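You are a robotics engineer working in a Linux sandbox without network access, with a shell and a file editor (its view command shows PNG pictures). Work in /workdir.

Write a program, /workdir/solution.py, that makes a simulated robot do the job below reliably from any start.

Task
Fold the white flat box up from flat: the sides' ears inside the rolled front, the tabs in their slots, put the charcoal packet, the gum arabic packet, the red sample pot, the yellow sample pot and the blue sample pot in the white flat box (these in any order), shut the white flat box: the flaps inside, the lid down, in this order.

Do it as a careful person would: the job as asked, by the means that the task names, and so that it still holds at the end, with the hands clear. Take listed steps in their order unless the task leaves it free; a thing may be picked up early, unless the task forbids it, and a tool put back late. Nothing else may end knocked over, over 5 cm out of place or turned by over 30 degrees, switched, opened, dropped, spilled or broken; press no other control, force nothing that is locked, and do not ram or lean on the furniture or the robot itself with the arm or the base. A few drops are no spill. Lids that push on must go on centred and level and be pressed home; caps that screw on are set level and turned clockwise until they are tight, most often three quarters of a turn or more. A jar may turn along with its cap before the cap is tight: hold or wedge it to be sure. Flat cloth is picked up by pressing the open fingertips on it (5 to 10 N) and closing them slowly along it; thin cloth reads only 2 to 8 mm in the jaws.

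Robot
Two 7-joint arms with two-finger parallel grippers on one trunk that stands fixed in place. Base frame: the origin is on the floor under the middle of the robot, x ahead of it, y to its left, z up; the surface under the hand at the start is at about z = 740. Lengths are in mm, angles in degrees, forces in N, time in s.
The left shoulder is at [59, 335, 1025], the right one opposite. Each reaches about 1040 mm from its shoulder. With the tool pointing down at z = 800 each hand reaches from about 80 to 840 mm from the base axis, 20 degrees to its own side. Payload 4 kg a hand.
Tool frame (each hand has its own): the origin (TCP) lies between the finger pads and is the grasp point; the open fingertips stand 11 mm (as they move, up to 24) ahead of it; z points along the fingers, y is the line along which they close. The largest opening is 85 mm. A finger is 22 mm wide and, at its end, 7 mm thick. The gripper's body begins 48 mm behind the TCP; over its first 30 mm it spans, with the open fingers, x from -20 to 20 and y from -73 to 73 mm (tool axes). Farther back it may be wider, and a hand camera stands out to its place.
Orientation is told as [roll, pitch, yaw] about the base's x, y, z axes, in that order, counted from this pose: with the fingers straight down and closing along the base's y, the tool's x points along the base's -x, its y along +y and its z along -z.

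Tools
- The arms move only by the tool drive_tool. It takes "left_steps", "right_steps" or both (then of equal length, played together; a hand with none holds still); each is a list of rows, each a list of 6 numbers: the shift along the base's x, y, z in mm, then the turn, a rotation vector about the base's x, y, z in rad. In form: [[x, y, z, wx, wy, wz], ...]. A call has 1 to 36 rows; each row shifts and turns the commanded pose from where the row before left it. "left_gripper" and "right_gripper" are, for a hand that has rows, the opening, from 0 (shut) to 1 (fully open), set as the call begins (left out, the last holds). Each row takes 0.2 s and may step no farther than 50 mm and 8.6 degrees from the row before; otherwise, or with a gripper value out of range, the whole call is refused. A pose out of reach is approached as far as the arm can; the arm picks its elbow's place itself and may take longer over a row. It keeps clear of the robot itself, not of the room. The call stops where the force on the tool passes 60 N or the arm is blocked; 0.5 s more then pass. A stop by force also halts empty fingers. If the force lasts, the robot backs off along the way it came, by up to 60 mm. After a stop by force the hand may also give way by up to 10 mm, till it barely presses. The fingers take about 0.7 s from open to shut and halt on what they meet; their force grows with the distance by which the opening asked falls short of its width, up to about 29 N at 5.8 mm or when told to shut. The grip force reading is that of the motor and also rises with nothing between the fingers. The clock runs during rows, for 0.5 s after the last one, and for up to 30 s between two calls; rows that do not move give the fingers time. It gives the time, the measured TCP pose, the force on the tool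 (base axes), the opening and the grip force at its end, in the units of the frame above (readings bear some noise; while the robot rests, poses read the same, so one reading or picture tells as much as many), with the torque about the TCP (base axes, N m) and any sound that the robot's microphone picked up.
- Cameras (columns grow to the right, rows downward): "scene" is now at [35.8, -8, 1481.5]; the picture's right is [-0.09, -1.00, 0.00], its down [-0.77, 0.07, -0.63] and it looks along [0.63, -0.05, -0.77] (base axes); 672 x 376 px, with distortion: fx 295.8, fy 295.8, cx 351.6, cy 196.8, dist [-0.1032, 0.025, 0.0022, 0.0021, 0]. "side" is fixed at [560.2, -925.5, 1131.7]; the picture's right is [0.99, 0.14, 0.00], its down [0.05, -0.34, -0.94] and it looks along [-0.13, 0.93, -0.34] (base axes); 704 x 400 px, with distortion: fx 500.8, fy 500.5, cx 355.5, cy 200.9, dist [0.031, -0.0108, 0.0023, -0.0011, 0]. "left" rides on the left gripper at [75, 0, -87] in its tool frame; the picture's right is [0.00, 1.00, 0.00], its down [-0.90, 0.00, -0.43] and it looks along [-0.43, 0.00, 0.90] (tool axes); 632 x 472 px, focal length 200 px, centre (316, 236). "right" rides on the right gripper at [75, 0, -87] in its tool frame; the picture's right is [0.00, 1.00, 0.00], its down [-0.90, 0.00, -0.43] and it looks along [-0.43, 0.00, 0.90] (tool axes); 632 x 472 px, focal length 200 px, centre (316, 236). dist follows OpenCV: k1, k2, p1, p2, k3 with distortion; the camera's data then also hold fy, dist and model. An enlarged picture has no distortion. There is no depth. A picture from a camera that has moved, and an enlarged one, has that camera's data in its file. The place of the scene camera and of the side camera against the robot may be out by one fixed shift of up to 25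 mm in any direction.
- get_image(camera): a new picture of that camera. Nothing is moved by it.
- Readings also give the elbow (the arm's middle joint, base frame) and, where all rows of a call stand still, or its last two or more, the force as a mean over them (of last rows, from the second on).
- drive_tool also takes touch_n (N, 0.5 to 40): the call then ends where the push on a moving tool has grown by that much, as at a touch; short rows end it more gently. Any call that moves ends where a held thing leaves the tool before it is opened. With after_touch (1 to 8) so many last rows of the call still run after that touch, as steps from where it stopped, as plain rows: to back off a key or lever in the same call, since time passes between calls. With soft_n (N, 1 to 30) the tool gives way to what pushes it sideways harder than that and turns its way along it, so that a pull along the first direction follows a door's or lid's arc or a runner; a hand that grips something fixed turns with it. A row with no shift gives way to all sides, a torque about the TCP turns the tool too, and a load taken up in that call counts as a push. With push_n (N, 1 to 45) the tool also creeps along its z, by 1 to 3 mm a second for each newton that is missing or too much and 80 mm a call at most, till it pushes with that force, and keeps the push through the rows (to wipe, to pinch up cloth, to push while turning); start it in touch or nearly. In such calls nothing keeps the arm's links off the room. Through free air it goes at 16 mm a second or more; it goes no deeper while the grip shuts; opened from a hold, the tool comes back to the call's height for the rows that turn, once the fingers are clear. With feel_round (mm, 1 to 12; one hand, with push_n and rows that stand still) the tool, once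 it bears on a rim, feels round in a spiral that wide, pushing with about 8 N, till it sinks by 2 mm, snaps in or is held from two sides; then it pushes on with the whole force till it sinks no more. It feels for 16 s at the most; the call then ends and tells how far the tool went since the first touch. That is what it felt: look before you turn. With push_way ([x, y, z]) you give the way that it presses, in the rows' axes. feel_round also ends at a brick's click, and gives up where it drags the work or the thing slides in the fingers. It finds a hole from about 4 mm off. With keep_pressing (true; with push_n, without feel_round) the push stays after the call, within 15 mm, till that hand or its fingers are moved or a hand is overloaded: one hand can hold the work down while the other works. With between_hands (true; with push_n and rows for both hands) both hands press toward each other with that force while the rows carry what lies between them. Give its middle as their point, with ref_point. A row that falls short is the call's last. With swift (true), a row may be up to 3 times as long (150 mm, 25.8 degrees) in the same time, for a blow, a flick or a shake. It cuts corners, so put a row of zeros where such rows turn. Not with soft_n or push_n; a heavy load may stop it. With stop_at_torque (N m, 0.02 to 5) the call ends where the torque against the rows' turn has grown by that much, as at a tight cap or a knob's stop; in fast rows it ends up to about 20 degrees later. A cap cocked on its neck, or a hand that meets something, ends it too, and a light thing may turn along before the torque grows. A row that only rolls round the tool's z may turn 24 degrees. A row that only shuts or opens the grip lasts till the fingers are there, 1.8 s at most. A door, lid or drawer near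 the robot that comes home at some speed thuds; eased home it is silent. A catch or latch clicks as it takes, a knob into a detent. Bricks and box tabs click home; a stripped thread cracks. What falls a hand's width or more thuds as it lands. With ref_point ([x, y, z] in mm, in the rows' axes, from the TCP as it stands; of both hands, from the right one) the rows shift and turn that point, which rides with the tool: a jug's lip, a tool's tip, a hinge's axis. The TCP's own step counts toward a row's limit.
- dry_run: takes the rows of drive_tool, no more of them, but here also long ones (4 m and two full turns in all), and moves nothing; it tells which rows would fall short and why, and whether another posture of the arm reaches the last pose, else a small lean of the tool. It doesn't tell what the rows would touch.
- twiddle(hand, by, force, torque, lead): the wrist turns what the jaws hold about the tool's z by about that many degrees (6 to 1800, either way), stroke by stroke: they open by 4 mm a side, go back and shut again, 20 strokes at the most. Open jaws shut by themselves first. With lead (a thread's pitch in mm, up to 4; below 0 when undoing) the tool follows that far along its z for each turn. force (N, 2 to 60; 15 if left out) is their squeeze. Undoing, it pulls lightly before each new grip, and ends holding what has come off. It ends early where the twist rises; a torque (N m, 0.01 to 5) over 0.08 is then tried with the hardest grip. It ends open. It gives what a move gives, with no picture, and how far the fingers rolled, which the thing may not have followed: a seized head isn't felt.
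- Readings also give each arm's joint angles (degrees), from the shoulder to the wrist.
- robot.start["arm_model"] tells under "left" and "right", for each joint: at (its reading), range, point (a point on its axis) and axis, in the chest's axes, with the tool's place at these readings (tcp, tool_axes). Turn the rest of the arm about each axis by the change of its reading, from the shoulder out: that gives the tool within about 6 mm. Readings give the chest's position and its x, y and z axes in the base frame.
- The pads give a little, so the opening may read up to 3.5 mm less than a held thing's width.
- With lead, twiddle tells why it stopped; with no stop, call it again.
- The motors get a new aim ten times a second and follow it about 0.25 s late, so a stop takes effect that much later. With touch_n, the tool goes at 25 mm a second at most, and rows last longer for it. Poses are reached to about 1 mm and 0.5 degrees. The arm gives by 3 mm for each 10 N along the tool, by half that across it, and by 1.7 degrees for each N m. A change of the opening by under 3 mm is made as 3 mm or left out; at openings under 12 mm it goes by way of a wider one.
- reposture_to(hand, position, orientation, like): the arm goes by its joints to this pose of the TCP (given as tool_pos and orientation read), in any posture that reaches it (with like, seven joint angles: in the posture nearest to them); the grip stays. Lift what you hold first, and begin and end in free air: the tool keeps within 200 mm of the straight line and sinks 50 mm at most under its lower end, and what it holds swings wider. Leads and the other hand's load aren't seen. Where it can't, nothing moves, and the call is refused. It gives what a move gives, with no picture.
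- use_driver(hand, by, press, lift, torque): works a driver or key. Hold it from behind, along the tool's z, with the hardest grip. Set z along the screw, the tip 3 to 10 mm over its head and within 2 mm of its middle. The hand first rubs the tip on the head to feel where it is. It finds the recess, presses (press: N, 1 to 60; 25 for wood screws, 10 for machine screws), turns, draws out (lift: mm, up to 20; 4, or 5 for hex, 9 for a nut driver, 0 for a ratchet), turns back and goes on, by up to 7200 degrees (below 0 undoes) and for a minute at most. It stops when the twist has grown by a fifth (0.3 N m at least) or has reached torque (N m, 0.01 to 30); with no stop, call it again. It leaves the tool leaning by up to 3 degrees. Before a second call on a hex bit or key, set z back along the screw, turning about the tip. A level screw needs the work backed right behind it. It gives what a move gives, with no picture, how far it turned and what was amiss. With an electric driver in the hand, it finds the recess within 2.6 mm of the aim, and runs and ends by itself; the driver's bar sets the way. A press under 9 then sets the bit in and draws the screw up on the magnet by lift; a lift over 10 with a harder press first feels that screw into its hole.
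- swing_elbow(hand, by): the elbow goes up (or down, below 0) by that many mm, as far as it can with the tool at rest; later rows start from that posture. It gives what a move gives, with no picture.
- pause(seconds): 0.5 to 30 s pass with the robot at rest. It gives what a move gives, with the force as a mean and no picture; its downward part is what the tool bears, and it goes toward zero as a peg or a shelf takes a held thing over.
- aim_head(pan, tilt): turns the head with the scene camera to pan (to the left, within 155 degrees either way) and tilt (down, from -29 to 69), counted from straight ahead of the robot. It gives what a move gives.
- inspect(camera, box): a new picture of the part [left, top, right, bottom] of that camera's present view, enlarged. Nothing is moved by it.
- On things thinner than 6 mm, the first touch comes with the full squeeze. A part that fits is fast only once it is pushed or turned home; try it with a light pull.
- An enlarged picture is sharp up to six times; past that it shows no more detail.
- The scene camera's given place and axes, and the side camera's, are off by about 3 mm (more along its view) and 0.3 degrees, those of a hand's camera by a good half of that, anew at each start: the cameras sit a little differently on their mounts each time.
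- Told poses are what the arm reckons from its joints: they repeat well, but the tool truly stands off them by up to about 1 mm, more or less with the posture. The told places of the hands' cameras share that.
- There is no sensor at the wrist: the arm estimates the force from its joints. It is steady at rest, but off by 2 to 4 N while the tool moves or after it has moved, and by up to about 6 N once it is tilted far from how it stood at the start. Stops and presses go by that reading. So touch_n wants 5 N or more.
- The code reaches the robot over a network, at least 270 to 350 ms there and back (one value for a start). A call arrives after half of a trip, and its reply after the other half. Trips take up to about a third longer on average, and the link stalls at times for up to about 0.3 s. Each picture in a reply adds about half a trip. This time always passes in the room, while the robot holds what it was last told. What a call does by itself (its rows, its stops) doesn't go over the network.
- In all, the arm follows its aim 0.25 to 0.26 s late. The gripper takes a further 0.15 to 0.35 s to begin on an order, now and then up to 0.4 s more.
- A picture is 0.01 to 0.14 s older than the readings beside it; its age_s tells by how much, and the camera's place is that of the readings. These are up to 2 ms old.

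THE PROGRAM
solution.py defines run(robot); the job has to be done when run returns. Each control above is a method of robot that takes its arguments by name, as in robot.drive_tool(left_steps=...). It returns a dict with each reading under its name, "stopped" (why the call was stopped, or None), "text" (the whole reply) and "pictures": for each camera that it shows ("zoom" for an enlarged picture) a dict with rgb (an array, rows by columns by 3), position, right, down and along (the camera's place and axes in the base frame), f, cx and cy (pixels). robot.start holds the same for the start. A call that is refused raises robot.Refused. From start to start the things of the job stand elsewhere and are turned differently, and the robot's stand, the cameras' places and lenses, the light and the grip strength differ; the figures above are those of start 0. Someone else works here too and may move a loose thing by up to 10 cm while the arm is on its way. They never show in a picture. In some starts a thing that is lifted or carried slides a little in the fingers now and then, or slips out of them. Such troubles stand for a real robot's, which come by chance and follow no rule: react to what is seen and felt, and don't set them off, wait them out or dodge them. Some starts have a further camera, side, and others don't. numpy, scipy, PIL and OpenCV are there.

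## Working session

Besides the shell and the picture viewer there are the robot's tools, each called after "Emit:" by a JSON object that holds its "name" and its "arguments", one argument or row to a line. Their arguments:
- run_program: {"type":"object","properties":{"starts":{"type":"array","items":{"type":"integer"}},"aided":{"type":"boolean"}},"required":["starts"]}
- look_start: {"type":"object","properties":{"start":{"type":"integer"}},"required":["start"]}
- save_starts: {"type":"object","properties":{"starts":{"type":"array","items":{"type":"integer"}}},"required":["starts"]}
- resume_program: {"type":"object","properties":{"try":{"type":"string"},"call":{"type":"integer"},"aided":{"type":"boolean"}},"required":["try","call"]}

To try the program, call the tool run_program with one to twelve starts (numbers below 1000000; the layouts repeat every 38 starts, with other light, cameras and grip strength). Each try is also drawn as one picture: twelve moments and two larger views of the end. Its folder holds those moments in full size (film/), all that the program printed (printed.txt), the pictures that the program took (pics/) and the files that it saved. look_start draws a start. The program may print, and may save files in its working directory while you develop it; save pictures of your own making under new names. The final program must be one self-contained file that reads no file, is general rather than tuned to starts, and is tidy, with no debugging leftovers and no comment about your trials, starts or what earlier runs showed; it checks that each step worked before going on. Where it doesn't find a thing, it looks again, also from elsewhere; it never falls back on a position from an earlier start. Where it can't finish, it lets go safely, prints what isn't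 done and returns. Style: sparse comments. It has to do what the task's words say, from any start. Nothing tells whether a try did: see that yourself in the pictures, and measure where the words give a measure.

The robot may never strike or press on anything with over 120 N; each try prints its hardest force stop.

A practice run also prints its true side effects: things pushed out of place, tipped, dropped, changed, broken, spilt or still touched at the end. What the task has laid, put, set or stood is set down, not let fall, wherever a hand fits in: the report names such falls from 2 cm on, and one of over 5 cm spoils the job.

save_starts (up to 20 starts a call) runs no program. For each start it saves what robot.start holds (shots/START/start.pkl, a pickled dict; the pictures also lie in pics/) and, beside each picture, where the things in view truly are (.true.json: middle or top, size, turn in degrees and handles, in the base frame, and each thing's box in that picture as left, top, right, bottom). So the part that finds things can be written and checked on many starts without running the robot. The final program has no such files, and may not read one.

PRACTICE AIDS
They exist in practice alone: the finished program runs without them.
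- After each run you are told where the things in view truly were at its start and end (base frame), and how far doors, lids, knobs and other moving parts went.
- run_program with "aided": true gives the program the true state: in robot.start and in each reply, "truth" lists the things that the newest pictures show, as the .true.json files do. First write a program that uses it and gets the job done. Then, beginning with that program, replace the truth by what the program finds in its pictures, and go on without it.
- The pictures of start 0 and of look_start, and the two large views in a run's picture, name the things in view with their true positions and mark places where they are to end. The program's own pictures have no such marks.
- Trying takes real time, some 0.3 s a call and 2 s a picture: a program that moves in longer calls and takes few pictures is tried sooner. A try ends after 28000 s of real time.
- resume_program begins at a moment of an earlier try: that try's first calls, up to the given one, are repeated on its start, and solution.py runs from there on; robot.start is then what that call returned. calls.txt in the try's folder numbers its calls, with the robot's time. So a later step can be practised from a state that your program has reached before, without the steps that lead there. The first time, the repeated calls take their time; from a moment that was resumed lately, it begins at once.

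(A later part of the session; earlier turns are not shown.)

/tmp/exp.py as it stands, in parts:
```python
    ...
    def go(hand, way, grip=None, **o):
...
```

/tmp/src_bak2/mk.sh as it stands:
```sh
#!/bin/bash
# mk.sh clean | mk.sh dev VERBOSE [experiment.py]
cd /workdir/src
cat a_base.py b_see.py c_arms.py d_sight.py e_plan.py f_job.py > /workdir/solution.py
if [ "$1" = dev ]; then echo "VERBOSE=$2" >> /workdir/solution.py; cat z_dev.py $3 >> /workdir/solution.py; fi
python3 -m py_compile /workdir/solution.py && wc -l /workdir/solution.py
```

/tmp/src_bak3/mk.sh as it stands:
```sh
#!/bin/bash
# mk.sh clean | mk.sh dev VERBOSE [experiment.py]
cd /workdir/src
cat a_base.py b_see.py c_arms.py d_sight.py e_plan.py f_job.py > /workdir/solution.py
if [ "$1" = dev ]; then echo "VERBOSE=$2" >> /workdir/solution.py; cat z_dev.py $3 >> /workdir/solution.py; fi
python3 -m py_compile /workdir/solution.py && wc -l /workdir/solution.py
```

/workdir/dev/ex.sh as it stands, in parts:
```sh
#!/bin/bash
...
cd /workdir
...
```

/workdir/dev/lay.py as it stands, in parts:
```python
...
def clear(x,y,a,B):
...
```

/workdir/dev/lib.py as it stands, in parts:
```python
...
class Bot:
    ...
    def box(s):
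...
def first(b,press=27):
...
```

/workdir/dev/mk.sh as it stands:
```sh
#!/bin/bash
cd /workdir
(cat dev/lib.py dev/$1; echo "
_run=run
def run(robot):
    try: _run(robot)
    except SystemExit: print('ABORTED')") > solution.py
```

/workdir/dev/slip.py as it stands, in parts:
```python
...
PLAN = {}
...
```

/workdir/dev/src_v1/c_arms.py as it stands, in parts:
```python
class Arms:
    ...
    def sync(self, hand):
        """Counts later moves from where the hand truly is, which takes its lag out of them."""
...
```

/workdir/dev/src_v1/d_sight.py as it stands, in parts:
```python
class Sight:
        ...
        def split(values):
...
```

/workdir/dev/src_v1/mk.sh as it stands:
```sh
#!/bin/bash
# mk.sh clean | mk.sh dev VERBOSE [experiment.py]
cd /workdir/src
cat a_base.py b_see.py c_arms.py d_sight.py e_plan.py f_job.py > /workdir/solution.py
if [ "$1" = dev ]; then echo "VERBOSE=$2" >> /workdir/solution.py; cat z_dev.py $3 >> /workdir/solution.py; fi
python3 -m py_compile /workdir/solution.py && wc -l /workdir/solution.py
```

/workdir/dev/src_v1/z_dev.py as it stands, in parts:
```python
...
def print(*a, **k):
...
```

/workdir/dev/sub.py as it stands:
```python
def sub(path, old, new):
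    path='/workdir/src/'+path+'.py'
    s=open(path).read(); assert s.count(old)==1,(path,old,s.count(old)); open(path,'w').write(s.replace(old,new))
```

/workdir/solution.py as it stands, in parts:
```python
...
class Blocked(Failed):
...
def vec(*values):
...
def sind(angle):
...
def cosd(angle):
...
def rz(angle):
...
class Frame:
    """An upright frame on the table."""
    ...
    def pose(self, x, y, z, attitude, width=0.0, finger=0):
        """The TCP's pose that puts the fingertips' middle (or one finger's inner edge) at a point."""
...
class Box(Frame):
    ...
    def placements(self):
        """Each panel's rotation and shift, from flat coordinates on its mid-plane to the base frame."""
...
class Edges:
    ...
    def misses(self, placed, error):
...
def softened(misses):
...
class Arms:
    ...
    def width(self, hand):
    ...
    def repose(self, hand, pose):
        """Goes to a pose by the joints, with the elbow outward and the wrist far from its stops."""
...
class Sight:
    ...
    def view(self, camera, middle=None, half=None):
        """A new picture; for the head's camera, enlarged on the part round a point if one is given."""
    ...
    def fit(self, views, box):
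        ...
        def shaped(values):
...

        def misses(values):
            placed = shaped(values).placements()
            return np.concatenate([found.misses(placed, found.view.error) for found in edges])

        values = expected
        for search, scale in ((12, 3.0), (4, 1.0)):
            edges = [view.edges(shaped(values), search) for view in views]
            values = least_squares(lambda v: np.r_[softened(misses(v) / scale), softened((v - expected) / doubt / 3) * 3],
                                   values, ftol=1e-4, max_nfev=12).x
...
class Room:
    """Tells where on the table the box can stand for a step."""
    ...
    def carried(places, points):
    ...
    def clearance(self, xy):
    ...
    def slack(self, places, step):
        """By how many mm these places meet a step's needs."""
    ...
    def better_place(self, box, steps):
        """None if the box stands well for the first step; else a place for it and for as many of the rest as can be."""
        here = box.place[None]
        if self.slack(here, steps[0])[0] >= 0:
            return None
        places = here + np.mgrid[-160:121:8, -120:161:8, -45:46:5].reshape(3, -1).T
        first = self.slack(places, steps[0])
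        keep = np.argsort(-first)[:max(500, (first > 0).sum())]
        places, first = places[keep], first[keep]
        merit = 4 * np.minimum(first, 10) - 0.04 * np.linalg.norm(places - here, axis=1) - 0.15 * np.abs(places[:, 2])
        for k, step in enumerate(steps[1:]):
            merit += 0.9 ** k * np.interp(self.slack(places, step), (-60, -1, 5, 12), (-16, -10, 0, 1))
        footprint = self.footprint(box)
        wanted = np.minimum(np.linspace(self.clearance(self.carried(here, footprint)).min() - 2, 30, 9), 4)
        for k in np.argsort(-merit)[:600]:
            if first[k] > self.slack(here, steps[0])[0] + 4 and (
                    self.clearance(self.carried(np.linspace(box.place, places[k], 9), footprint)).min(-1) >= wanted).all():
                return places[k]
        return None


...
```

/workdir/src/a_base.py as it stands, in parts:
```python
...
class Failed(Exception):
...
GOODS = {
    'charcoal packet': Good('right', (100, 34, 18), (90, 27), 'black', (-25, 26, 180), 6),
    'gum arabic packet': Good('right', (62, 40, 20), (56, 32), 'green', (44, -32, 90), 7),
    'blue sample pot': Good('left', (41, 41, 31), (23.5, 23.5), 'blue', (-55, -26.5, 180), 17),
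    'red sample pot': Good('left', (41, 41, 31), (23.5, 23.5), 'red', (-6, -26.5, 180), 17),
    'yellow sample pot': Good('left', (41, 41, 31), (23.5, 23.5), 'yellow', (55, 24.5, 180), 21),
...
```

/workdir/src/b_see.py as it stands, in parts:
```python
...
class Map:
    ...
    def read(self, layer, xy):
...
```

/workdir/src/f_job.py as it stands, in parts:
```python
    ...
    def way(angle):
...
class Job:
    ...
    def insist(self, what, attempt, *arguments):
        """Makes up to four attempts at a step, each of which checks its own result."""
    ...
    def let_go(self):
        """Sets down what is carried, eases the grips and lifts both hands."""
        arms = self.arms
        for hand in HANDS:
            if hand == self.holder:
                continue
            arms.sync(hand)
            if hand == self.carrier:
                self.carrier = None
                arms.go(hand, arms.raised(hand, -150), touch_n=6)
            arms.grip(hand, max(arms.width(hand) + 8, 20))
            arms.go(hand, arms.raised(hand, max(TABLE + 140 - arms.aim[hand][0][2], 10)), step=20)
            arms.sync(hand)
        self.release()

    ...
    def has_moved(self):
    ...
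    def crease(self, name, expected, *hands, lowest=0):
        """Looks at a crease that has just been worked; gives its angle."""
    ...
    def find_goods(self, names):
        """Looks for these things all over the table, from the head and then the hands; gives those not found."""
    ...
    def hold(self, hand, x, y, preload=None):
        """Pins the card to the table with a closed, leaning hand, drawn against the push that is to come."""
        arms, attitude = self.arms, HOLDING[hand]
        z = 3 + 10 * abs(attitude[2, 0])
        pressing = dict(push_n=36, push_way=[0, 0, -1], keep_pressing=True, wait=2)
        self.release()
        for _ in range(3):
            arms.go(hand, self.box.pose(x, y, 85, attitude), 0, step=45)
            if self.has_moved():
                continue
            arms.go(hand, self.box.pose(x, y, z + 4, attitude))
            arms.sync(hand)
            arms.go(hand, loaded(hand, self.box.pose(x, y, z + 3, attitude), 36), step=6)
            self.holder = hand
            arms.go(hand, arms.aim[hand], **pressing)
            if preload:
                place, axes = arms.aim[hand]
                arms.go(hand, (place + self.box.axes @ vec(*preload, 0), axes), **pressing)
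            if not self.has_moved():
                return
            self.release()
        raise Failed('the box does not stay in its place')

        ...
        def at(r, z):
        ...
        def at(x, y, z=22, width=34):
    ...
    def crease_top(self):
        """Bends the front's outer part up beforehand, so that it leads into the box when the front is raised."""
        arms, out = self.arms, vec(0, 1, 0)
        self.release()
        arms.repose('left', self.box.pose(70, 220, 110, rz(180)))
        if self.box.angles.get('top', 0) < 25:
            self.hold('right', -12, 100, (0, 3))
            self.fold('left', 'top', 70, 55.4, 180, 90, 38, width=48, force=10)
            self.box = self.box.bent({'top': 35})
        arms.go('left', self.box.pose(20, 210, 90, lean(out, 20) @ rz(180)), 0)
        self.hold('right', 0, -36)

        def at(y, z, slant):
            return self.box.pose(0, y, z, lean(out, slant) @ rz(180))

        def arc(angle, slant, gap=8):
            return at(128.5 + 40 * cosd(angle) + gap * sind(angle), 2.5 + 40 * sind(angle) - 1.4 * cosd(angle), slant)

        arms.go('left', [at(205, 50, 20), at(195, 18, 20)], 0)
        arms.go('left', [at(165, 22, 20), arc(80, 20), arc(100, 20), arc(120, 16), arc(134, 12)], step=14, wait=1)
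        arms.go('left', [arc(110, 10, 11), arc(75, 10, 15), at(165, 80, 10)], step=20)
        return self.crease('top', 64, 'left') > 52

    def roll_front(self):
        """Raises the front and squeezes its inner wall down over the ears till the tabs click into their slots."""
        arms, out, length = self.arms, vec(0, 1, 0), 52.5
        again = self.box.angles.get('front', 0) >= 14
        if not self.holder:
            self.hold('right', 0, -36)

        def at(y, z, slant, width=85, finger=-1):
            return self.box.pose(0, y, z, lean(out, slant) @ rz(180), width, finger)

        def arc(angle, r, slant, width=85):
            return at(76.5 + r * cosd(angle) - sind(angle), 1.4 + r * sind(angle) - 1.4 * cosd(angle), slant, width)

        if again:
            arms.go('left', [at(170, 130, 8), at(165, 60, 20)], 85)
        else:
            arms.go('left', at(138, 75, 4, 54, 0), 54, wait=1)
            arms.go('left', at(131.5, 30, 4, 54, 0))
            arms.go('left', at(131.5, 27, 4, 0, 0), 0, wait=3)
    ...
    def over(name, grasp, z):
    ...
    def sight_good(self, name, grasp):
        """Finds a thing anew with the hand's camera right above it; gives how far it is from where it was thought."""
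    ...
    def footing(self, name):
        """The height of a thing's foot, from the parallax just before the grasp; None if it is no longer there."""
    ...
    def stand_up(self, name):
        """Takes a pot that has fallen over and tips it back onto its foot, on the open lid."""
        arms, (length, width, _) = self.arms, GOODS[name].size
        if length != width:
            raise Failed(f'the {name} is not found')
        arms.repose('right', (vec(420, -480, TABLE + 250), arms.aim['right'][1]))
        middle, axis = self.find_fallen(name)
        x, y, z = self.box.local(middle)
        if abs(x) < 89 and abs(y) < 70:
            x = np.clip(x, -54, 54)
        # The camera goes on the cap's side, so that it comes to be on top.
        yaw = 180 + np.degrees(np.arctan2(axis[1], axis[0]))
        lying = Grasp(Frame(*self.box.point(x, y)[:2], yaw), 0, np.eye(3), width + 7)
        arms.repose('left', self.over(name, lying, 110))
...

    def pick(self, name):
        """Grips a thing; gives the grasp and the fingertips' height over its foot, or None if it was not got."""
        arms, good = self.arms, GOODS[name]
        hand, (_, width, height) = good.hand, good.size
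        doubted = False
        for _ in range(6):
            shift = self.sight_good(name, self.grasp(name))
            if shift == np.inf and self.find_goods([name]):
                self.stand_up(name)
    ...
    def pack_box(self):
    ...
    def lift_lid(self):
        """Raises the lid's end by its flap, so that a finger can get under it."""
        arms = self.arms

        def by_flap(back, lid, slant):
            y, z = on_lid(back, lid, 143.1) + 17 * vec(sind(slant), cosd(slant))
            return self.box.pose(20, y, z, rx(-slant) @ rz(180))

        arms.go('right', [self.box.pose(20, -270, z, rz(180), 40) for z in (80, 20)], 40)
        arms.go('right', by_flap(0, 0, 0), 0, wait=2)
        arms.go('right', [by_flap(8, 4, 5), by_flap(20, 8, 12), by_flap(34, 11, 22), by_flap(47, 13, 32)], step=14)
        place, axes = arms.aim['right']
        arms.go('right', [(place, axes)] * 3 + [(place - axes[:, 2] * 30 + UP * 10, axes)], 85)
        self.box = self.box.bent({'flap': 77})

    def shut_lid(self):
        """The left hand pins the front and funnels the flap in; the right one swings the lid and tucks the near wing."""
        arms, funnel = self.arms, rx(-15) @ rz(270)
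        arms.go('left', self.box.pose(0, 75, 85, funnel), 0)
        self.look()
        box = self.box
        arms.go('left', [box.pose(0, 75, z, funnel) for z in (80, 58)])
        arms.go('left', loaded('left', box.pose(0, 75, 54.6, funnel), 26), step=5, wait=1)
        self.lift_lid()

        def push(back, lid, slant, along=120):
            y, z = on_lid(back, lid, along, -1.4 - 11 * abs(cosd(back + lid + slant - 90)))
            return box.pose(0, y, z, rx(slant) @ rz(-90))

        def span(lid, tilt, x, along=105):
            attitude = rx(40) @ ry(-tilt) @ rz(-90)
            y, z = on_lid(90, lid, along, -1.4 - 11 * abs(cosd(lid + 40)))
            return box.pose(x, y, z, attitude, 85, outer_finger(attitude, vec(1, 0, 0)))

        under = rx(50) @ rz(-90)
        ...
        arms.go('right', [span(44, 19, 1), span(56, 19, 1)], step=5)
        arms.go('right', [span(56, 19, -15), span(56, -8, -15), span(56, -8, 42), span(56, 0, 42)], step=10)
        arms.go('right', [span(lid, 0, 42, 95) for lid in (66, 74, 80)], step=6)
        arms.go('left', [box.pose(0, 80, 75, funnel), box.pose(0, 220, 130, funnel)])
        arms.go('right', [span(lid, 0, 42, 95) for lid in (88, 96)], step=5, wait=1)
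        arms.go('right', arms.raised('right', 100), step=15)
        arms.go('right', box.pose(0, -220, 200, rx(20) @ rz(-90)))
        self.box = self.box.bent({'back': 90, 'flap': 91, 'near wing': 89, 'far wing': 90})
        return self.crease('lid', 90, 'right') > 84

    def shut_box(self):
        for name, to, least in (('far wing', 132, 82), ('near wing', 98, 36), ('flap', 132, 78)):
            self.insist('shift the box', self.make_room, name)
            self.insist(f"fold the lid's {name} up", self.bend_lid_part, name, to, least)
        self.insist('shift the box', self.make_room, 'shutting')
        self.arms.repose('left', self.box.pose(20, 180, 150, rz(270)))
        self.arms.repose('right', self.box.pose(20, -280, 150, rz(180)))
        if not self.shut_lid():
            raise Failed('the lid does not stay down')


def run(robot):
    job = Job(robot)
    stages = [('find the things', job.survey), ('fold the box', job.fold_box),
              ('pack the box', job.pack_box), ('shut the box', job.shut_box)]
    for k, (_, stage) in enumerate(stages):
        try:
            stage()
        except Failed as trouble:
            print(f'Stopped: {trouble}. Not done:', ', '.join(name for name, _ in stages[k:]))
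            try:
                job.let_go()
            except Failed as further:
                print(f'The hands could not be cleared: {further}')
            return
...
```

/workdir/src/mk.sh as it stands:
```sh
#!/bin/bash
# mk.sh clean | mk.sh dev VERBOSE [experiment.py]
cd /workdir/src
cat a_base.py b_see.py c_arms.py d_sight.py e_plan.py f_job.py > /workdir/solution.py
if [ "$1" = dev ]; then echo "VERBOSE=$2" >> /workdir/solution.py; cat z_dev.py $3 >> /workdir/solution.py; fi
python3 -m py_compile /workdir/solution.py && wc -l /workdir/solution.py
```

Emit:
{"name": "resume_program", "arguments": {
  "try": "runs/061_start59",
  "call": 156,
  "aided": true
}}

```text
start 59: the program ran to its end; ended at 829 s after 334 calls; force stops 0; side effects: set gum was dropped, not set down; set yellow was dropped, not set down; gum arabic packet was let fall 6 cm into its place; sample pot was let fall 6 cm into its place; picture: runs/072_start59/film.png
truly, at the start (base frame, mm): white flat box middle [522.0, 98.0, 741.0], turned -179.0 degrees; charcoal packet middle [519.0, -320.0, 757.0], turned -46.0 degrees; white flat box inside top [522.0, 96.0, 743.0], turned -179.0 degrees; gum arabic packet middle [443.0, -392.0, 758.0], turned -46.0 degrees; sample pot middle [621.0, 390.0, 763.0], turned -93.0 degrees; sample pot middle [541.0, 393.0, 763.0], turned -93.0 degrees; sample pot middle [461.0, 397.0, 763.0], turned -93.0 degrees; white flat box lid flap middle [526.0, -193.0, 741.0], turned to 0.0 degrees (shut 90.0, open 0.0); white flat box lid middle [524.0, -101.0, 741.0], turned to 0.0 degrees (shut 90.0, open 0.0); jar board middle [541.0, 393.0, 744.0], turned -93.0 degrees; white flat box right lid wing middle [421.0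, -106.0, 741.0], turned to 0.0 degrees (shut 90.0, open 0.0); white flat box left lid wing middle [628.0, -103.0, 741.0], turned to 0.0 degrees (shut 90.0, open 0.0); white flat box back wall middle [523.0, -4.0, 741.0], turned to -0.0 degrees (shut 90.0, open 0.0); white flat box inner wall middle [519.0, 258.0, 741.0], turned to -0.0 degrees (shut 90.0, open 0.0); white flat box wall top middle [520.0, 229.0, 741.0], turned to -0.0 degrees (shut 90.0, open 0.0); goods board middle [479.0, -358.0, 744.0], turned -46.0 degrees
truly, at the end (base frame, mm): white flat box middle [519.0, 102.0, 741.0], turned 180.0 degrees; charcoal packet middle [497.0, 129.0, 752.0], turned 0.0 degrees; white flat box inside top [519.0, 100.0, 743.0], turned 180.0 degrees; gum arabic packet middle [563.0, 71.0, 753.0], turned -90.0 degrees; sample pot middle [513.0, 75.0, 758.0], turned 21.0 degrees; sample pot middle [516.0, 203.0, 760.0], turned -176.0 degrees; sample pot middle [464.0, 76.0, 758.0], turned 22.0 degrees; white flat box wall top middle [519.0, 176.0, 793.0], turned to 81.8 degrees (shut 90.0, open 0.0); white flat box front wall middle [519.0, 179.0, 767.0], turned to 89.5 degrees (shut 90.0, open 0.0); white flat box inner wall middle [519.0, 172.0, 768.0], turned to 97.3 degrees (shut 90.0, open 0.0); goods board middle [479.0, -358.0, 744.0], turned -46.0 degrees; white flat box left side middle [608.0, 102.0, 767.0], turned to 88.8 degrees (shut 90.0, open 0.0); jar board middle [541.0, 393.0, 744.0], turned -93.0 degrees; white flat box right side middle [429.0, 103.0, 767.0], turned to 89.3 degrees (shut 90.0, open 0.0); white flat box left back ear middle [579.0, 28.0, 768.0], turned to 89.7 degrees (shut 90.0, open 0.0); white flat box right back ear middle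 [457.0, 27.0, 767.0], turned to 85.6 degrees (shut 90.0, open 0.0)
truly, parts that move: white flat box lid flap turns from 90 (shut) to 0 (open) degrees: 0 at the start, 0 to 0 on the way, 0 at the end; white flat box lid turns from 90 (shut) to 0 (open) degrees: 0 at the start, -0.3 to 0.1 on the way, -0 at the end; white flat box right lid wing turns from 90 (shut) to 0 (open) degrees: 0 at the start, 0 to 0 on the way, 0 at the end; white flat box left lid wing turns from 90 (shut) to 0 (open) degrees: 0 at the start, 0 to 0.1 on the way, 0.1 at the end; white flat box back wall turns from 90 (shut) to 0 (open) degrees: -0 at the start, -0.5 to 0.2 on the way, 0 at the end; white flat box inner wall turns from 90 (shut) to 0 (open) degrees: -0 at the start, -0 to 98 on the way, 97.3 at the end; white flat box wall top turns from 90 (shut) to 0 (open) degrees: -0 at the start, -0 to 81.8 on the way, 81.8 at the end; white flat box right back ear turns from 90 (shut) to 0 (open) degrees: 85.7 at the start, 85.6 to 85.7 on the way, 85.6 at the end
DROPPED charcoal packet -70
put the charcoal packet in the box: test
DROPPED gum arabic packet -95
put the gum arabic packet in the box: test
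DROPPED blue sample pot 93
put the blue sample pot in the box: test
FOUND blue sample pot (-1 50 37) (0.00 -0.98 0.20) ['(97 289 23)', '(17 291 23)', '(-1 49 40)']
DROPPED red sample pot 72
put the red sample pot in the box: test
FOUND red sample pot (-3 20 38) (-0.04 -0.99 0.12) ['(-4 21 41)', '(17 291 23)', '(-56 -27 18)']
DROPPED yellow sample pot 99
put the yellow sample pot in the box: test
Traceback (most recent call last):
  File "solution.py", line 1582, in run
    (experiment if 'experiment' in globals() else _run)(robot)
    ~~~~~~~~~~~~~~~~~~~~~~~~~~~~~~~~~~~~~~~~~~~~~~~~~~~^^^^^^^
  File "solution.py", line 1610, in experiment
    j.pack_box()
    ~~~~~~~~~~^^
  File "solution.py", line 1373, in pack_box
    self.insist(f'put the {name} in the box', self.pack, name)
    ~~~~~~~~~~~^^^^^^^^^^^^^^^^^^^^^^^^^^^^^^^^^^^^^^^^^^^^^^^
  File "solution.py", line 1568, in _ins2
    return _ins(self, what, logged, *a)
  File "solution.py", line 822, in insist
    if attempt(*arguments):
       ~~~~~~~^^^^^^^^^^^^
  File "solution.py", line 1565, in logged
    r = attempt(*a)
  File "solution.py", line 1607, in pk
    def pk(self, name): CUR[0] = name; return _pack(self, name)
                                              ~~~~~^^^^^^^^^^^^
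  File "solution.py", line 1340, in pack
    picked = self.pick(name)
  File "solution.py", line 1322, in pick
    raise Failed(f'the {name} is not seen from close by')
<run_path>.Failed: the yellow sample pot is not seen from close by
```

```bash
cd /workdir; cut -c1-140 runs/072_start59/dev.txt | sed -n '/DROPPED yellow/,/Traceback/p' | head -20; python3 - <<'EOF'
import glob,numpy as np
from PIL import Image
fs=sorted(glob.glob('/workdir/runs/072_start59/pics/*.png'))
print([f.split('/')[-1][:-4] for f in fs[-14:]])
fs=[f for f in fs if 'scene' in f or 'zoom' in f or 'left' in f][-6:]
ims=[np.array(Image.open(f).convert('RGB').resize((450,336))) for f in fs]
Image.fromarray(np.vstack([np.hstack(ims[i:i+3]) for i in range(0,6,3)])).save('/workdir/t.png')
EOF
```

```text
DROPPED yellow sample pot 99
put the yellow sample pot in the box: test
   sight 396 yellow sample pot shift inf (542.7 394.0 90.0) err (26.7 191.0) yaw -176.0 foot -6.0
   sight 412 yellow sample pot shift inf (519.6 230.9 180.0) err (3.6 27.9) yaw -176.0 foot -6.0
   sight 428 yellow sample pot shift inf (518.9 230.8 180.0) err (2.9 27.8) yaw -176.0 foot -6.0
   sight 444 yellow sample pot shift inf (519.4 230.8 180.0) err (3.4 27.8) yaw -176.0 foot -6.0
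   sight 460 yellow sample pot shift inf (519.4 230.6 180.0) err (3.4 27.6) yaw -176.0 foot -6.0
   sight 476 yellow sample pot shift inf (519.5 230.4 9.5) err (3.5 27.4) yaw -176.0 foot -6.0
Traceback (most recent call last):
['502_zoom', '506_left', '510_left', '511_zoom', '512_zoom', '515_zoom', '518_zoom', '522_left', '526_left', '527_zoom', '528_zoom', '531_zoom', '534_zoom', '539_left']
```

View /workdir/t.png

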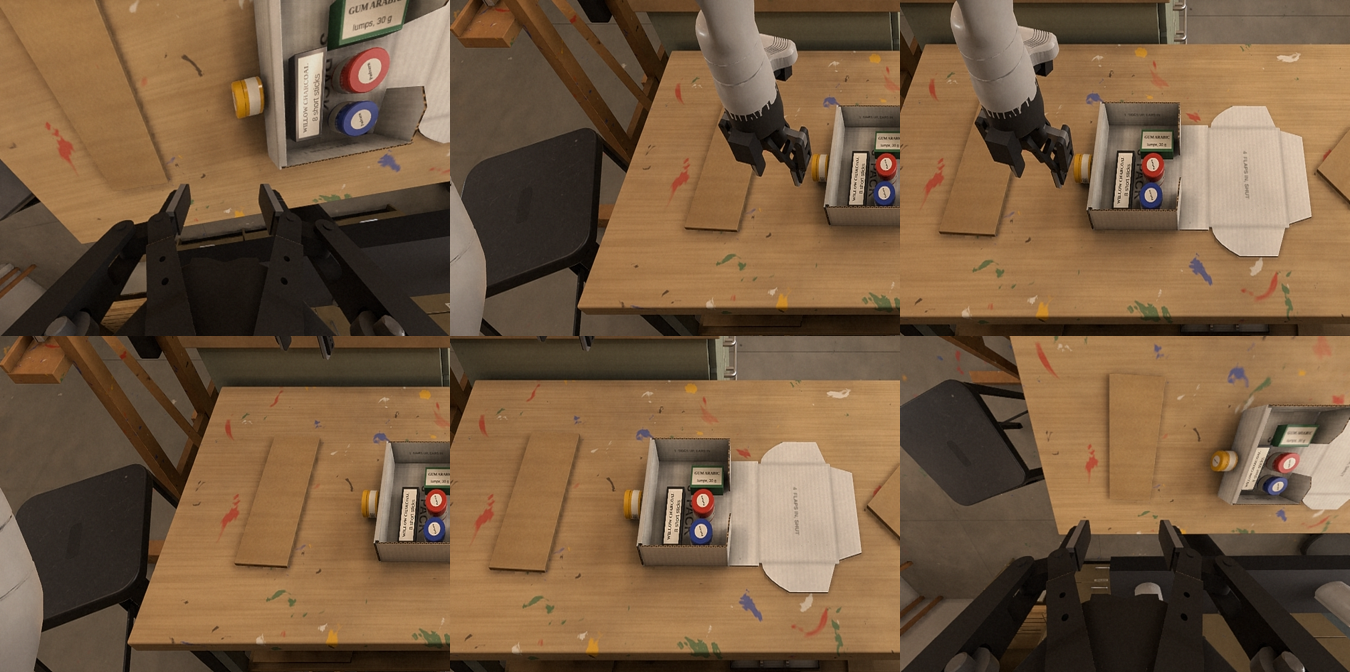

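```bash
cd /workdir; python3 - <<'EOF'
exec(open('/workdir/dev/sub.py').read())
s=open('/workdir/src/f_job.py').read()
a=s.index("    def pick(self, name):"); b=s.index("        arms.sync(hand)\n        # Close to a wall")
s=s[:a]+'''    def approach(self, name):
        """Brings the open hand close over a thing, wherever it has got to; gives the grasp and the thing's footing."""
        arms, good = self.arms, GOODS[name]
        is_pot, unseen, doubted = good.size[0] == good.size[1], 0, False
        for _ in range(7):
            shift = self.sight_good(name, self.grasp(name))
            if shift == np.inf:
                unseen += 1
                missing = self.find_goods([name])
                if is_pot and (missing or unseen > 1):
                    self.stand_up(name)
                elif missing:
                    raise Failed(f'the {name} is not found')
            if shift > 20:
                continue
            grasp = self.grasp(name)
            arms.go(good.hand, [self.over(name, grasp, z) for z in (85, 62)], grasp.opening, wait=1)
            foot = self.footing(name)
            if foot is not None:
                return grasp, foot
            if doubted and shift < 3:
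                return grasp, 0.0  # It has not moved, so it leans on something.
            doubted = True
            arms.go(good.hand, self.over(name, grasp, 100))
        raise Failed(f'the {name} is not seen from close by')

    def pick(self, name):
        """Grips a thing; gives the grasp and the fingertips' height over its foot, or None if it was not got."""
        arms, good = self.arms, GOODS[name]
        hand, (_, width, height) = good.hand, good.size
        grasp, foot = self.approach(name)
'''+s[b:]
open('/workdir/src/f_job.py','w').write(s)
sub('f_job', """        arms, (length, width, _) = self.arms, GOODS[name].size
        if length != width:
            raise Failed(f'the {name} is not found')
""", """        arms, width = self.arms, GOODS[name].size[1]
""")
EOF
src/mk.sh clean; awk 'length>120 {print FILENAME": "FNR": "$0}' src/[a-f]_*.py; grep -n "DROPPED yellow" -B6 runs/072_start59/dev.txt | grep held | tail -1
```

```text
1474 /workdir/solution.py
src/b_see.py: 131:         self.card_tint, self.wood_tint = (np.percentile(c[:, 2] / (c[:, 0] + 1), q) for c, q in ((card, 65), (wood, 40)))
src/b_see.py: 199:                 hull = cv2.convexHull(grid.corner.astype(np.float32) + grid.cell * outline[:, 0, ::-1].astype(np.float32))
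src/d_sight.py: 52:             values = least_squares(lambda v: np.r_[softened(misses(v) / scale), softened((v - expected) / doubt / 3) * 3],
src/e_plan.py: 76:                     self.clearance(self.carried(np.linspace(box.place, places[k], 9), footprint)).min(-1) >= wanted).all():
src/f_job.py: 204:         room = Room(self.sight.table, self.boards + [(thing, GOODS[name].size[:2]) for name, thing in self.goods.items()])
src/f_job.py: 214:             way = [Frame(*between).pose(*grasp[:2], 22, *grasp[2:]) for between in np.linspace(self.box.place, place, 5)]
src/f_job.py: 357:             arms.go('left', [at(79 + length * cosd(a) + 27 * sind(slant), length * sind(a) + 27 * cosd(slant), slant, 0, 0)
src/f_job.py: 640:         """The left hand pins the front and funnels the flap in; the right one swings the lid and tucks the near wing."""
79-     held 389 sample pot (4.0 37.4 94.9) 21.0 w46.7
```

```bash
cd /workdir; for r in runs/061_* runs/059_*; do sed -n '/\] shut/,$p' $r/dev.txt | grep "#[0-9]* r " | sed -n 2,3p | awk '{for(i=1;i<=NF;i++) if($i ~ /^w[0-9]/) printf "%s ", $i}'; printf "| "; done; echo; for r in runs/061_* runs/059_*; do grep "^   lid\|^   flap\|wing [0-9]" $r/dev.txt | awk '{printf "%s%s ", $(NF-2), $NF}'; printf "| "; done
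```

```text
w3.2 w2.9 | w2.9 w2.9 | w2.7 w3.0 | w2.8 w2.8 | w3.2 w3.2 | w2.8 w2.8 | w3.2 w3.2 | w3.2 w3.2 | w3.1 w3.1 | w3.3 w3.3 | w2.8 w2.8 | w3.2 w2.9 | w3.3 w3.3 | | w2.9 w2.9 | w2.8 w2.8 | w2.7 w2.7 | w3.1 w2.8 | w2.9 w2.9 | w3.1 w2.7 | w2.8 w2.8 | w2.7 w2.7 | w3.3 w3.3 | w2.9 w2.9 | 
9092) 5152) 9390) 9092) | 9292) 5051) 9291) 9292) | 9292) 5151) 9291) 8992) | 9392) 5252) 9191) 9192) | 9192) 5051) 9291) 9292) | 9292) 5151) 9389) 9192) | 9392) 5251) 9090) 9192) | 9292) 5252) 9289) 9192) | 9192) 5252) 9591) 9092) | 9292) 5051) 9290) 9192) | 9292) 5252) 9290) 9092) | 9592) 4951) 9291) 8792) | 9292) 5151) 9189) 9292) | 9292) 5152) 9290) | 9292) 5152) 9390) 9392) | 9292) 5151) 9089) 9292) | 9292) 5151) 9190) 9092) | 9292) 5252) 9290) 9192) | 9292) 5051) 9190) 9392) | 9292) 4950) 9289) 9092) | 9291) 5252) 9291) 9292) | 9292) 5151) 9089) 9192) | 9292) 5252) 9592) 9092) | 9293) 5152) 9290) 9192) | 
```

```bash
cd /workdir; python3 - <<'EOF'
exec(open('/workdir/dev/sub.py').read())
sub('b_see', """        self.card_tint, self.wood_tint = (np.percentile(c[:, 2] / (c[:, 0] + 1), q) for c, q in ((card, 65), (wood, 40)))
""", """        self.card_tint = np.percentile(card[:, 2] / (card[:, 0] + 1), 65)
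        self.wood_tint = np.percentile(wood[:, 2] / (wood[:, 0] + 1), 40)
""")
sub('b_see', "cv2.convexHull(grid.corner.astype(np.float32) + grid.cell * outline[:, 0, ::-1].astype(np.float32))", "cv2.convexHull(np.float32(grid.corner + grid.cell * outline[:, 0, ::-1]))")
sub('d_sight', """        def misses(values):
            placed = shaped(values).placements()
            return np.concatenate([found.misses(placed, found.view.error) for found in edges])

""", """        def misses(values):
            placed = shaped(values).placements()
            return np.concatenate([found.misses(placed, found.view.error) for found in edges])

        def costs(values):
            return np.r_[softened(misses(values) / scale), softened((values - expected) / doubt / 3) * 3]

""")
sub('d_sight', """least_squares(lambda v: np.r_[softened(misses(v) / scale), softened((v - expected) / doubt / 3) * 3],
                                   values, ftol=1e-4, max_nfev=12).x""", "least_squares(costs, values, ftol=1e-4, max_nfev=12).x")
sub('e_plan', """            if first[k] > self.slack(here, steps[0])[0] + 4 and (
                    self.clearance(self.carried(np.linspace(box.place, places[k], 9), footprint)).min(-1) >= wanted).all():
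                return places[k]
""", """            if first[k] > self.slack(here, steps[0])[0] + 4:
                swept = self.carried(np.linspace(box.place, places[k], 9), footprint)
                if (self.clearance(swept).min(-1) >= wanted).all():
                    return places[k]
""")
sub('f_job', """        room = Room(self.sight.table, self.boards + [(thing, GOODS[name].size[:2]) for name, thing in self.goods.items()])
""", """        goods = [(thing, GOODS[name].size[:2]) for name, thing in self.goods.items()]
        room = Room(self.sight.table, self.boards + goods)
""")
sub('f_job', """            way = [Frame(*between).pose(*grasp[:2], 22, *grasp[2:]) for between in np.linspace(self.box.place, place, 5)]
            self.arms.go('left', way[1:], step=14, swing=3, wait=1)
""", """            way = [Frame(*between) for between in np.linspace(self.box.place, place, 5)[1:]]
            self.arms.go('left', [frame.pose(*grasp[:2], 22, *grasp[2:]) for frame in way], step=14, swing=3, wait=1)
""")
sub('f_job', """            arms.go('left', [at(79 + length * cosd(a) + 27 * sind(slant), length * sind(a) + 27 * cosd(slant), slant, 0, 0)
                             for a in (10, 20, 30, 42, 52, 63) for slant in [4 - 0.47 * a]], step=8)
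""", """            arms.go('left', [by_top(angle, 4 - 0.47 * angle) for angle in (10, 20, 30, 42, 52, 63)], step=8)
""")
sub('f_job', """1.4 + r * sind(angle) - 1.4 * cosd(angle), slant, width)

        if again:
""", """1.4 + r * sind(angle) - 1.4 * cosd(angle), slant, width)

        def by_top(angle, slant):
            return at(79 + length * cosd(angle) + 27 * sind(slant), length * sind(angle) + 27 * cosd(slant), slant, 0, 0)

        if again:
""")
sub('f_job', "            return at(79 + length * cosd(angle) + 27 * sind(slant), length * sind(angle) + 27 * cosd(slant), slant, 0, 0)", "            return at(79 + 52.5 * cosd(angle) + 27 * sind(slant), 52.5 * sind(angle) + 27 * cosd(slant), slant, 0, 0)")
sub('f_job', "        arms, out, length = self.arms, vec(0, 1, 0), 52.5\n", "        arms, out = self.arms, vec(0, 1, 0)\n")
sub('f_job', "The left hand pins the front and funnels the flap in; the right one swings the lid and tucks the near wing.", "The left hand pins the front and funnels the flap in; the right swings the lid and tucks the near wing.")
sub('f_job', """        arms.go('right', by_flap(0, 0, 0), 0, wait=2)
""", """        arms.go('right', by_flap(0, 0, 0), 0, wait=2)
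        if arms.width('right') < 1.5:
            raise Blocked('the flap was not got')
""")
sub('f_job', """        arms.go('left', box.pose(0, 75, 85, funnel), 0)
""".replace("box.pose","self.box.pose"), """        arms.repose('left', self.box.pose(20, 180, 150, rz(270)))
        arms.repose('right', self.box.pose(20, -280, 150, rz(180)))
        arms.go('left', self.box.pose(0, 75, 85, funnel), 0)
""")
sub('f_job', """step=5, wait=1)
        self.lift_lid()
""", """step=5, wait=1)
        if self.has_moved():
            raise Blocked('the box has moved')
        self.lift_lid()
""")
sub('f_job', """        return self.crease('lid', 90, 'right') > 84
""", """        if self.crease('lid', 90, 'right') < 84:
            raise Failed('the lid does not stay down')
        return True
""")
sub('f_job', """        self.arms.repose('left', self.box.pose(20, 180, 150, rz(270)))
        self.arms.repose('right', self.box.pose(20, -280, 150, rz(180)))
        if not self.shut_lid():
            raise Failed('the lid does not stay down')
""", """        self.insist('shut the lid', self.shut_lid)
""")
EOF
src/mk.sh clean; awk 'length>120 {print FILENAME": "FNR": "$0}' src/[a-f]_*.py; python3 -m pyflakes solution.py 2>&1 | head; grep -n "def grip\|def let_go" -A12 src/f_job.py | head -20; tail -5 runs/072_start59/calls.txt; grep -n "sight 396" -B3 runs/072_start59/dev.txt | cut -c1-80
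```

```text
1486 /workdir/solution.py
python3.13: No module named pyflakes
57:    def let_go(self):
58-        """Sets down what is carried, eases the grips and lifts both hands."""
59-        arms = self.arms
60-        for hand in HANDS:
61-            if hand == self.holder:
62-                continue
63-            arms.sync(hand)
64-            if hand == self.carrier:
65-                self.carrier = None
66-                arms.go(hand, arms.raised(hand, -150), touch_n=6)
67-            arms.grip(hand, max(arms.width(hand) + 8, 20))
68-            arms.go(hand, arms.raised(hand, max(TABLE + 140 - arms.aim[hand][0][2], 10)), step=20)
69-            arms.sync(hand)
486 822.2 s reposture_to
487 824.7 s reposture_to
488 825.0 s get_image
489 826.1 s drive_tool
490 828.6 s reposture_to
79-     held 389 sample pot (4.0 37.4 94.9) 21.0 w46.7
80-DROPPED yellow sample pot 99
81-put the yellow sample pot in the box: test
82:   sight 396 yellow sample pot shift inf (542.7 394.0 90.0) err (26.7 191.0) 
```

```bash
cd /workdir; python3 - <<'EOF'
exec(open('/workdir/dev/sub.py').read())
sub('f_job', """        except Failed as trouble:
            print(f'Stopped""", """        except Exception as trouble:
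            print(f'Stopped""")
EOF
N=$(grep "put the yellow" runs/072_start59/dev.txt | grep "^\[" | sed 's/^\[\([0-9]*\).*/\1/'); echo $N; ls runs/072_start59/pics/*_scene.json | tail -1
dev/ex.sh 072_start59 $N 393 0 <<'EOF'
j.insist('yellow', j.pack, 'yellow sample pot')
arms.repose('left', j.box.pose(20, 180, 150, rz(180)))
j.goods.clear()
j.shut_box()
EOF
```

```text
379ls: cannot access 'runs/072_start59/pics/*_scene.json': No such file or directory
Traceback (most recent call last):
  File "<stdin>", line 5, in <module>
IndexError: list index out of range
Sorry: IndentationError: unexpected indent (solution.py, line 1606)
```

Emit:
{"name": "resume_program", "arguments": {
  "try": "runs/072_start59",
  "call": 393,
  "aided": true
}}

```text
start 59: the program crashed; ended at 715 s after 0 calls; force stops 0; side effects: set gum was dropped, not set down; gum arabic packet was let fall 6 cm into its place; sample pot was let fall 5 cm into its place; picture: runs/073_start59/film.png
truly, at the start (base frame, mm): white flat box middle [522.0, 98.0, 741.0], turned -179.0 degrees; charcoal packet middle [519.0, -320.0, 757.0], turned -46.0 degrees; white flat box inside top [522.0, 96.0, 743.0], turned -179.0 degrees; gum arabic packet middle [443.0, -392.0, 758.0], turned -46.0 degrees; sample pot middle [621.0, 390.0, 763.0], turned -93.0 degrees; sample pot middle [541.0, 393.0, 763.0], turned -93.0 degrees; sample pot middle [461.0, 397.0, 763.0], turned -93.0 degrees; white flat box lid flap middle [526.0, -193.0, 741.0], turned to 0.0 degrees (shut 90.0, open 0.0); white flat box lid middle [524.0, -101.0, 741.0], turned to 0.0 degrees (shut 90.0, open 0.0); jar board middle [541.0, 393.0, 744.0], turned -93.0 degrees; white flat box right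 lid wing middle [421.0, -106.0, 741.0], turned to 0.0 degrees (shut 90.0, open 0.0); white flat box left lid wing middle [628.0, -103.0, 741.0], turned to 0.0 degrees (shut 90.0, open 0.0); white flat box back wall middle [523.0, -4.0, 741.0], turned to -0.0 degrees (shut 90.0, open 0.0); white flat box inner wall middle [519.0, 258.0, 741.0], turned to -0.0 degrees (shut 90.0, open 0.0); white flat box wall top middle [520.0, 229.0, 741.0], turned to -0.0 degrees (shut 90.0, open 0.0); goods board middle [479.0, -358.0, 744.0], turned -46.0 degrees
truly, at the end (base frame, mm): white flat box middle [520.0, 102.0, 741.0], turned 180.0 degrees; charcoal packet middle [498.0, 129.0, 752.0], turned 0.0 degrees; white flat box inside top [520.0, 100.0, 743.0], turned 180.0 degrees; gum arabic packet middle [563.0, 71.0, 753.0], turned -90.0 degrees; sample pot middle [530.0, 152.0, 780.0], turned -167.0 degrees; sample pot middle [541.0, 393.0, 763.0], turned -93.0 degrees; sample pot middle [517.0, 67.0, 763.0], turned -18.0 degrees; white flat box wall top middle [520.0, 176.0, 793.0], turned to 81.8 degrees (shut 90.0, open 0.0); white flat box inner wall middle [520.0, 172.0, 768.0], turned to 97.3 degrees (shut 90.0, open 0.0); white flat box front wall middle [520.0, 179.0, 767.0], turned to 89.5 degrees (shut 90.0, open 0.0); white flat box right side middle [430.0, 102.0, 767.0], turned to 89.3 degrees (shut 90.0, open 0.0); white flat box left front ear middle [580.0, 175.0, 768.0], turned to 89.6 degrees (shut 90.0, open 0.0); white flat box right back ear middle [459.0, 27.0, 767.0], turned to 85.6 degrees (shut 90.0, open 0.0); white flat box left side middle [609.0, 102.0, 767.0], turned to 88.9 degrees (shut 90.0, open 0.0); white flat box left back ear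 middle [581.0, 29.0, 768.0], turned to 89.7 degrees (shut 90.0, open 0.0); white flat box back wall middle [519.0, 0.0, 742.0], turned to 0.0 degrees (shut 90.0, open 0.0)
truly, parts that move: white flat box lid flap turns from 90 (shut) to 0 (open) degrees: 0 at the start, 0 to 0 on the way, 0 at the end; white flat box lid turns from 90 (shut) to 0 (open) degrees: 0 at the start, -0.3 to 0.1 on the way, 0 at the end; white flat box right lid wing turns from 90 (shut) to 0 (open) degrees: 0 at the start, 0 to 0 on the way, 0 at the end; white flat box left lid wing turns from 90 (shut) to 0 (open) degrees: 0 at the start, 0 to 0.1 on the way, 0.1 at the end; white flat box back wall turns from 90 (shut) to 0 (open) degrees: -0 at the start, -0.1 to 0.6 on the way, 0 at the end; white flat box inner wall turns from 90 (shut) to 0 (open) degrees: -0 at the start, -0 to 98 on the way, 97.3 at the end; white flat box wall top turns from 90 (shut) to 0 (open) degrees: -0 at the start, -0 to 81.8 on the way, 81.8 at the end; white flat box right back ear turns from 90 (shut) to 0 (open) degrees: 85.7 at the start, 85.6 to 85.7 on the way, 85.6 at the end
Traceback (most recent call last):
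  File "solution.py", line 1606
    j.insist('yellow', j.pack, 'yellow sample pot')
IndentationError: unexpected indent
```

```bash
cd /workdir; (cat dev/slip.py; cat <<'EOF'
PLAN.update({'blue sample pot': 101, 'red sample pot': 60, 'yellow sample pot': 99})
j.pack_box()
j.shut_box()
EOF
) | dev/ex.sh 061_start59 156 156 0
```

```text
1630 /workdir/solution.py
```

Emit:
{"name": "resume_program", "arguments": {
  "try": "runs/061_start59",
  "call": 156,
  "aided": true
}}

```text
start 59: the program ran to its end; ended at 818 s after 274 calls; force stops 0; side effects: none; picture: runs/074_start59/film.png
truly, at the start (base frame, mm): white flat box middle [522.0, 98.0, 741.0], turned -179.0 degrees; charcoal packet middle [519.0, -320.0, 757.0], turned -46.0 degrees; white flat box inside top [522.0, 96.0, 743.0], turned -179.0 degrees; gum arabic packet middle [443.0, -392.0, 758.0], turned -46.0 degrees; sample pot middle [621.0, 390.0, 763.0], turned -93.0 degrees; sample pot middle [541.0, 393.0, 763.0], turned -93.0 degrees; sample pot middle [461.0, 397.0, 763.0], turned -93.0 degrees; white flat box lid flap middle [526.0, -193.0, 741.0], turned to 0.0 degrees (shut 90.0, open 0.0); white flat box lid middle [524.0, -101.0, 741.0], turned to 0.0 degrees (shut 90.0, open 0.0); jar board middle [541.0, 393.0, 744.0], turned -93.0 degrees; white flat box right lid wing middle [421.0, -106.0, 741.0], turned to 0.0 degrees (shut 90.0, open 0.0); white flat box left lid wing middle [628.0, -103.0, 741.0], turned to 0.0 degrees (shut 90.0, open 0.0); white flat box back wall middle [523.0, -4.0, 741.0], turned to -0.0 degrees (shut 90.0, open 0.0); white flat box inner wall middle [519.0, 258.0, 741.0], turned to -0.0 degrees (shut 90.0, open 0.0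); white flat box wall top middle [520.0, 229.0, 741.0], turned to -0.0 degrees (shut 90.0, open 0.0); goods board middle [479.0, -358.0, 744.0], turned -46.0 degrees
truly, at the end (base frame, mm): white flat box middle [517.0, 102.0, 741.0], turned -176.0 degrees; charcoal packet middle [493.0, 127.0, 752.0], turned 4.0 degrees; white flat box inside top [517.0, 100.0, 743.0], turned -176.0 degrees; gum arabic packet middle [565.0, 73.0, 753.0], turned -86.0 degrees; sample pot middle [512.0, 76.0, 758.0], turned -46.0 degrees; sample pot middle [573.0, 129.0, 758.0], turned -12.0 degrees; sample pot middle [466.0, 72.0, 758.0], turned 31.0 degrees; jar board middle [541.0, 393.0, 744.0], turned -93.0 degrees; white flat box wall top middle [513.0, 175.0, 793.0], turned to 82.7 degrees (shut 90.0, open 0.0); white flat box front wall middle [512.0, 178.0, 767.0], turned to 89.5 degrees (shut 90.0, open 0.0); white flat box inner wall middle [513.0, 171.0, 768.0], turned to 96.5 degrees (shut 90.0, open 0.0); white flat box lid flap middle [513.0, 167.0, 765.0], turned to 90.8 degrees (shut 90.0, open 0.0); white flat box left front ear middle [572.0, 179.0, 767.0], turned to 89.6 degrees (shut 90.0, open 0.0); white flat box back wall middle [522.0, 25.0, 767.0], turned to 90.5 degrees (shut 90.0, open 0.0); white flat box lid middle [518.0, 97.0, 789.0], turned to 92.2 degrees (shut 90.0, open 0.0); white flat box right back ear middle [461.0, 25.0, 767.0], turned to 90.0 degrees (shut 90.0, open 0.0)
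truly, parts that move: white flat box lid flap turns from 90 (shut) to 0 (open) degrees: 0 at the start, 0 to 172 on the way, 90.8 at the end; white flat box lid turns from 90 (shut) to 0 (open) degrees: 0 at the start, -0.6 to 92.2 on the way, 92.2 at the end; white flat box right lid wing turns from 90 (shut) to 0 (open) degrees: 0 at the start, 0 to 101.5 on the way, 87.9 at the end; white flat box left lid wing turns from 90 (shut) to 0 (open) degrees: 0 at the start, 0 to 172 on the way, 91.5 at the end; white flat box back wall turns from 90 (shut) to 0 (open) degrees: -0 at the start, -0.1 to 90.5 on the way, 90.5 at the end; white flat box inner wall turns from 90 (shut) to 0 (open) degrees: -0 at the start, -0 to 98.2 on the way, 96.5 at the end; white flat box wall top turns from 90 (shut) to 0 (open) degrees: -0 at the start, -0 to 82.7 on the way, 82.7 at the end; white flat box right back ear turns from 90 (shut) to 0 (open) degrees: 85.7 at the start, 85.5 to 90 on the way, 90 at the end
DROPPED blue sample pot 101
put the blue sample pot in the box: test
FOUND blue sample pot (16 35 39) (-0.00 -0.99 0.15) ['(97 289 23)', '(17 291 23)', '(14 37 41)']
DROPPED red sample pot 60
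put the red sample pot in the box: test
DROPPED yellow sample pot 99
put the yellow sample pot in the box: test
```

```bash
cd /workdir; src/mk.sh clean; cp -r src dev/src_v2; cp solution.py dev/solution_v2.py; grep -n "open(\|truth\|VERBOSE" solution.py
```

```text
1486 /workdir/solution.py
```

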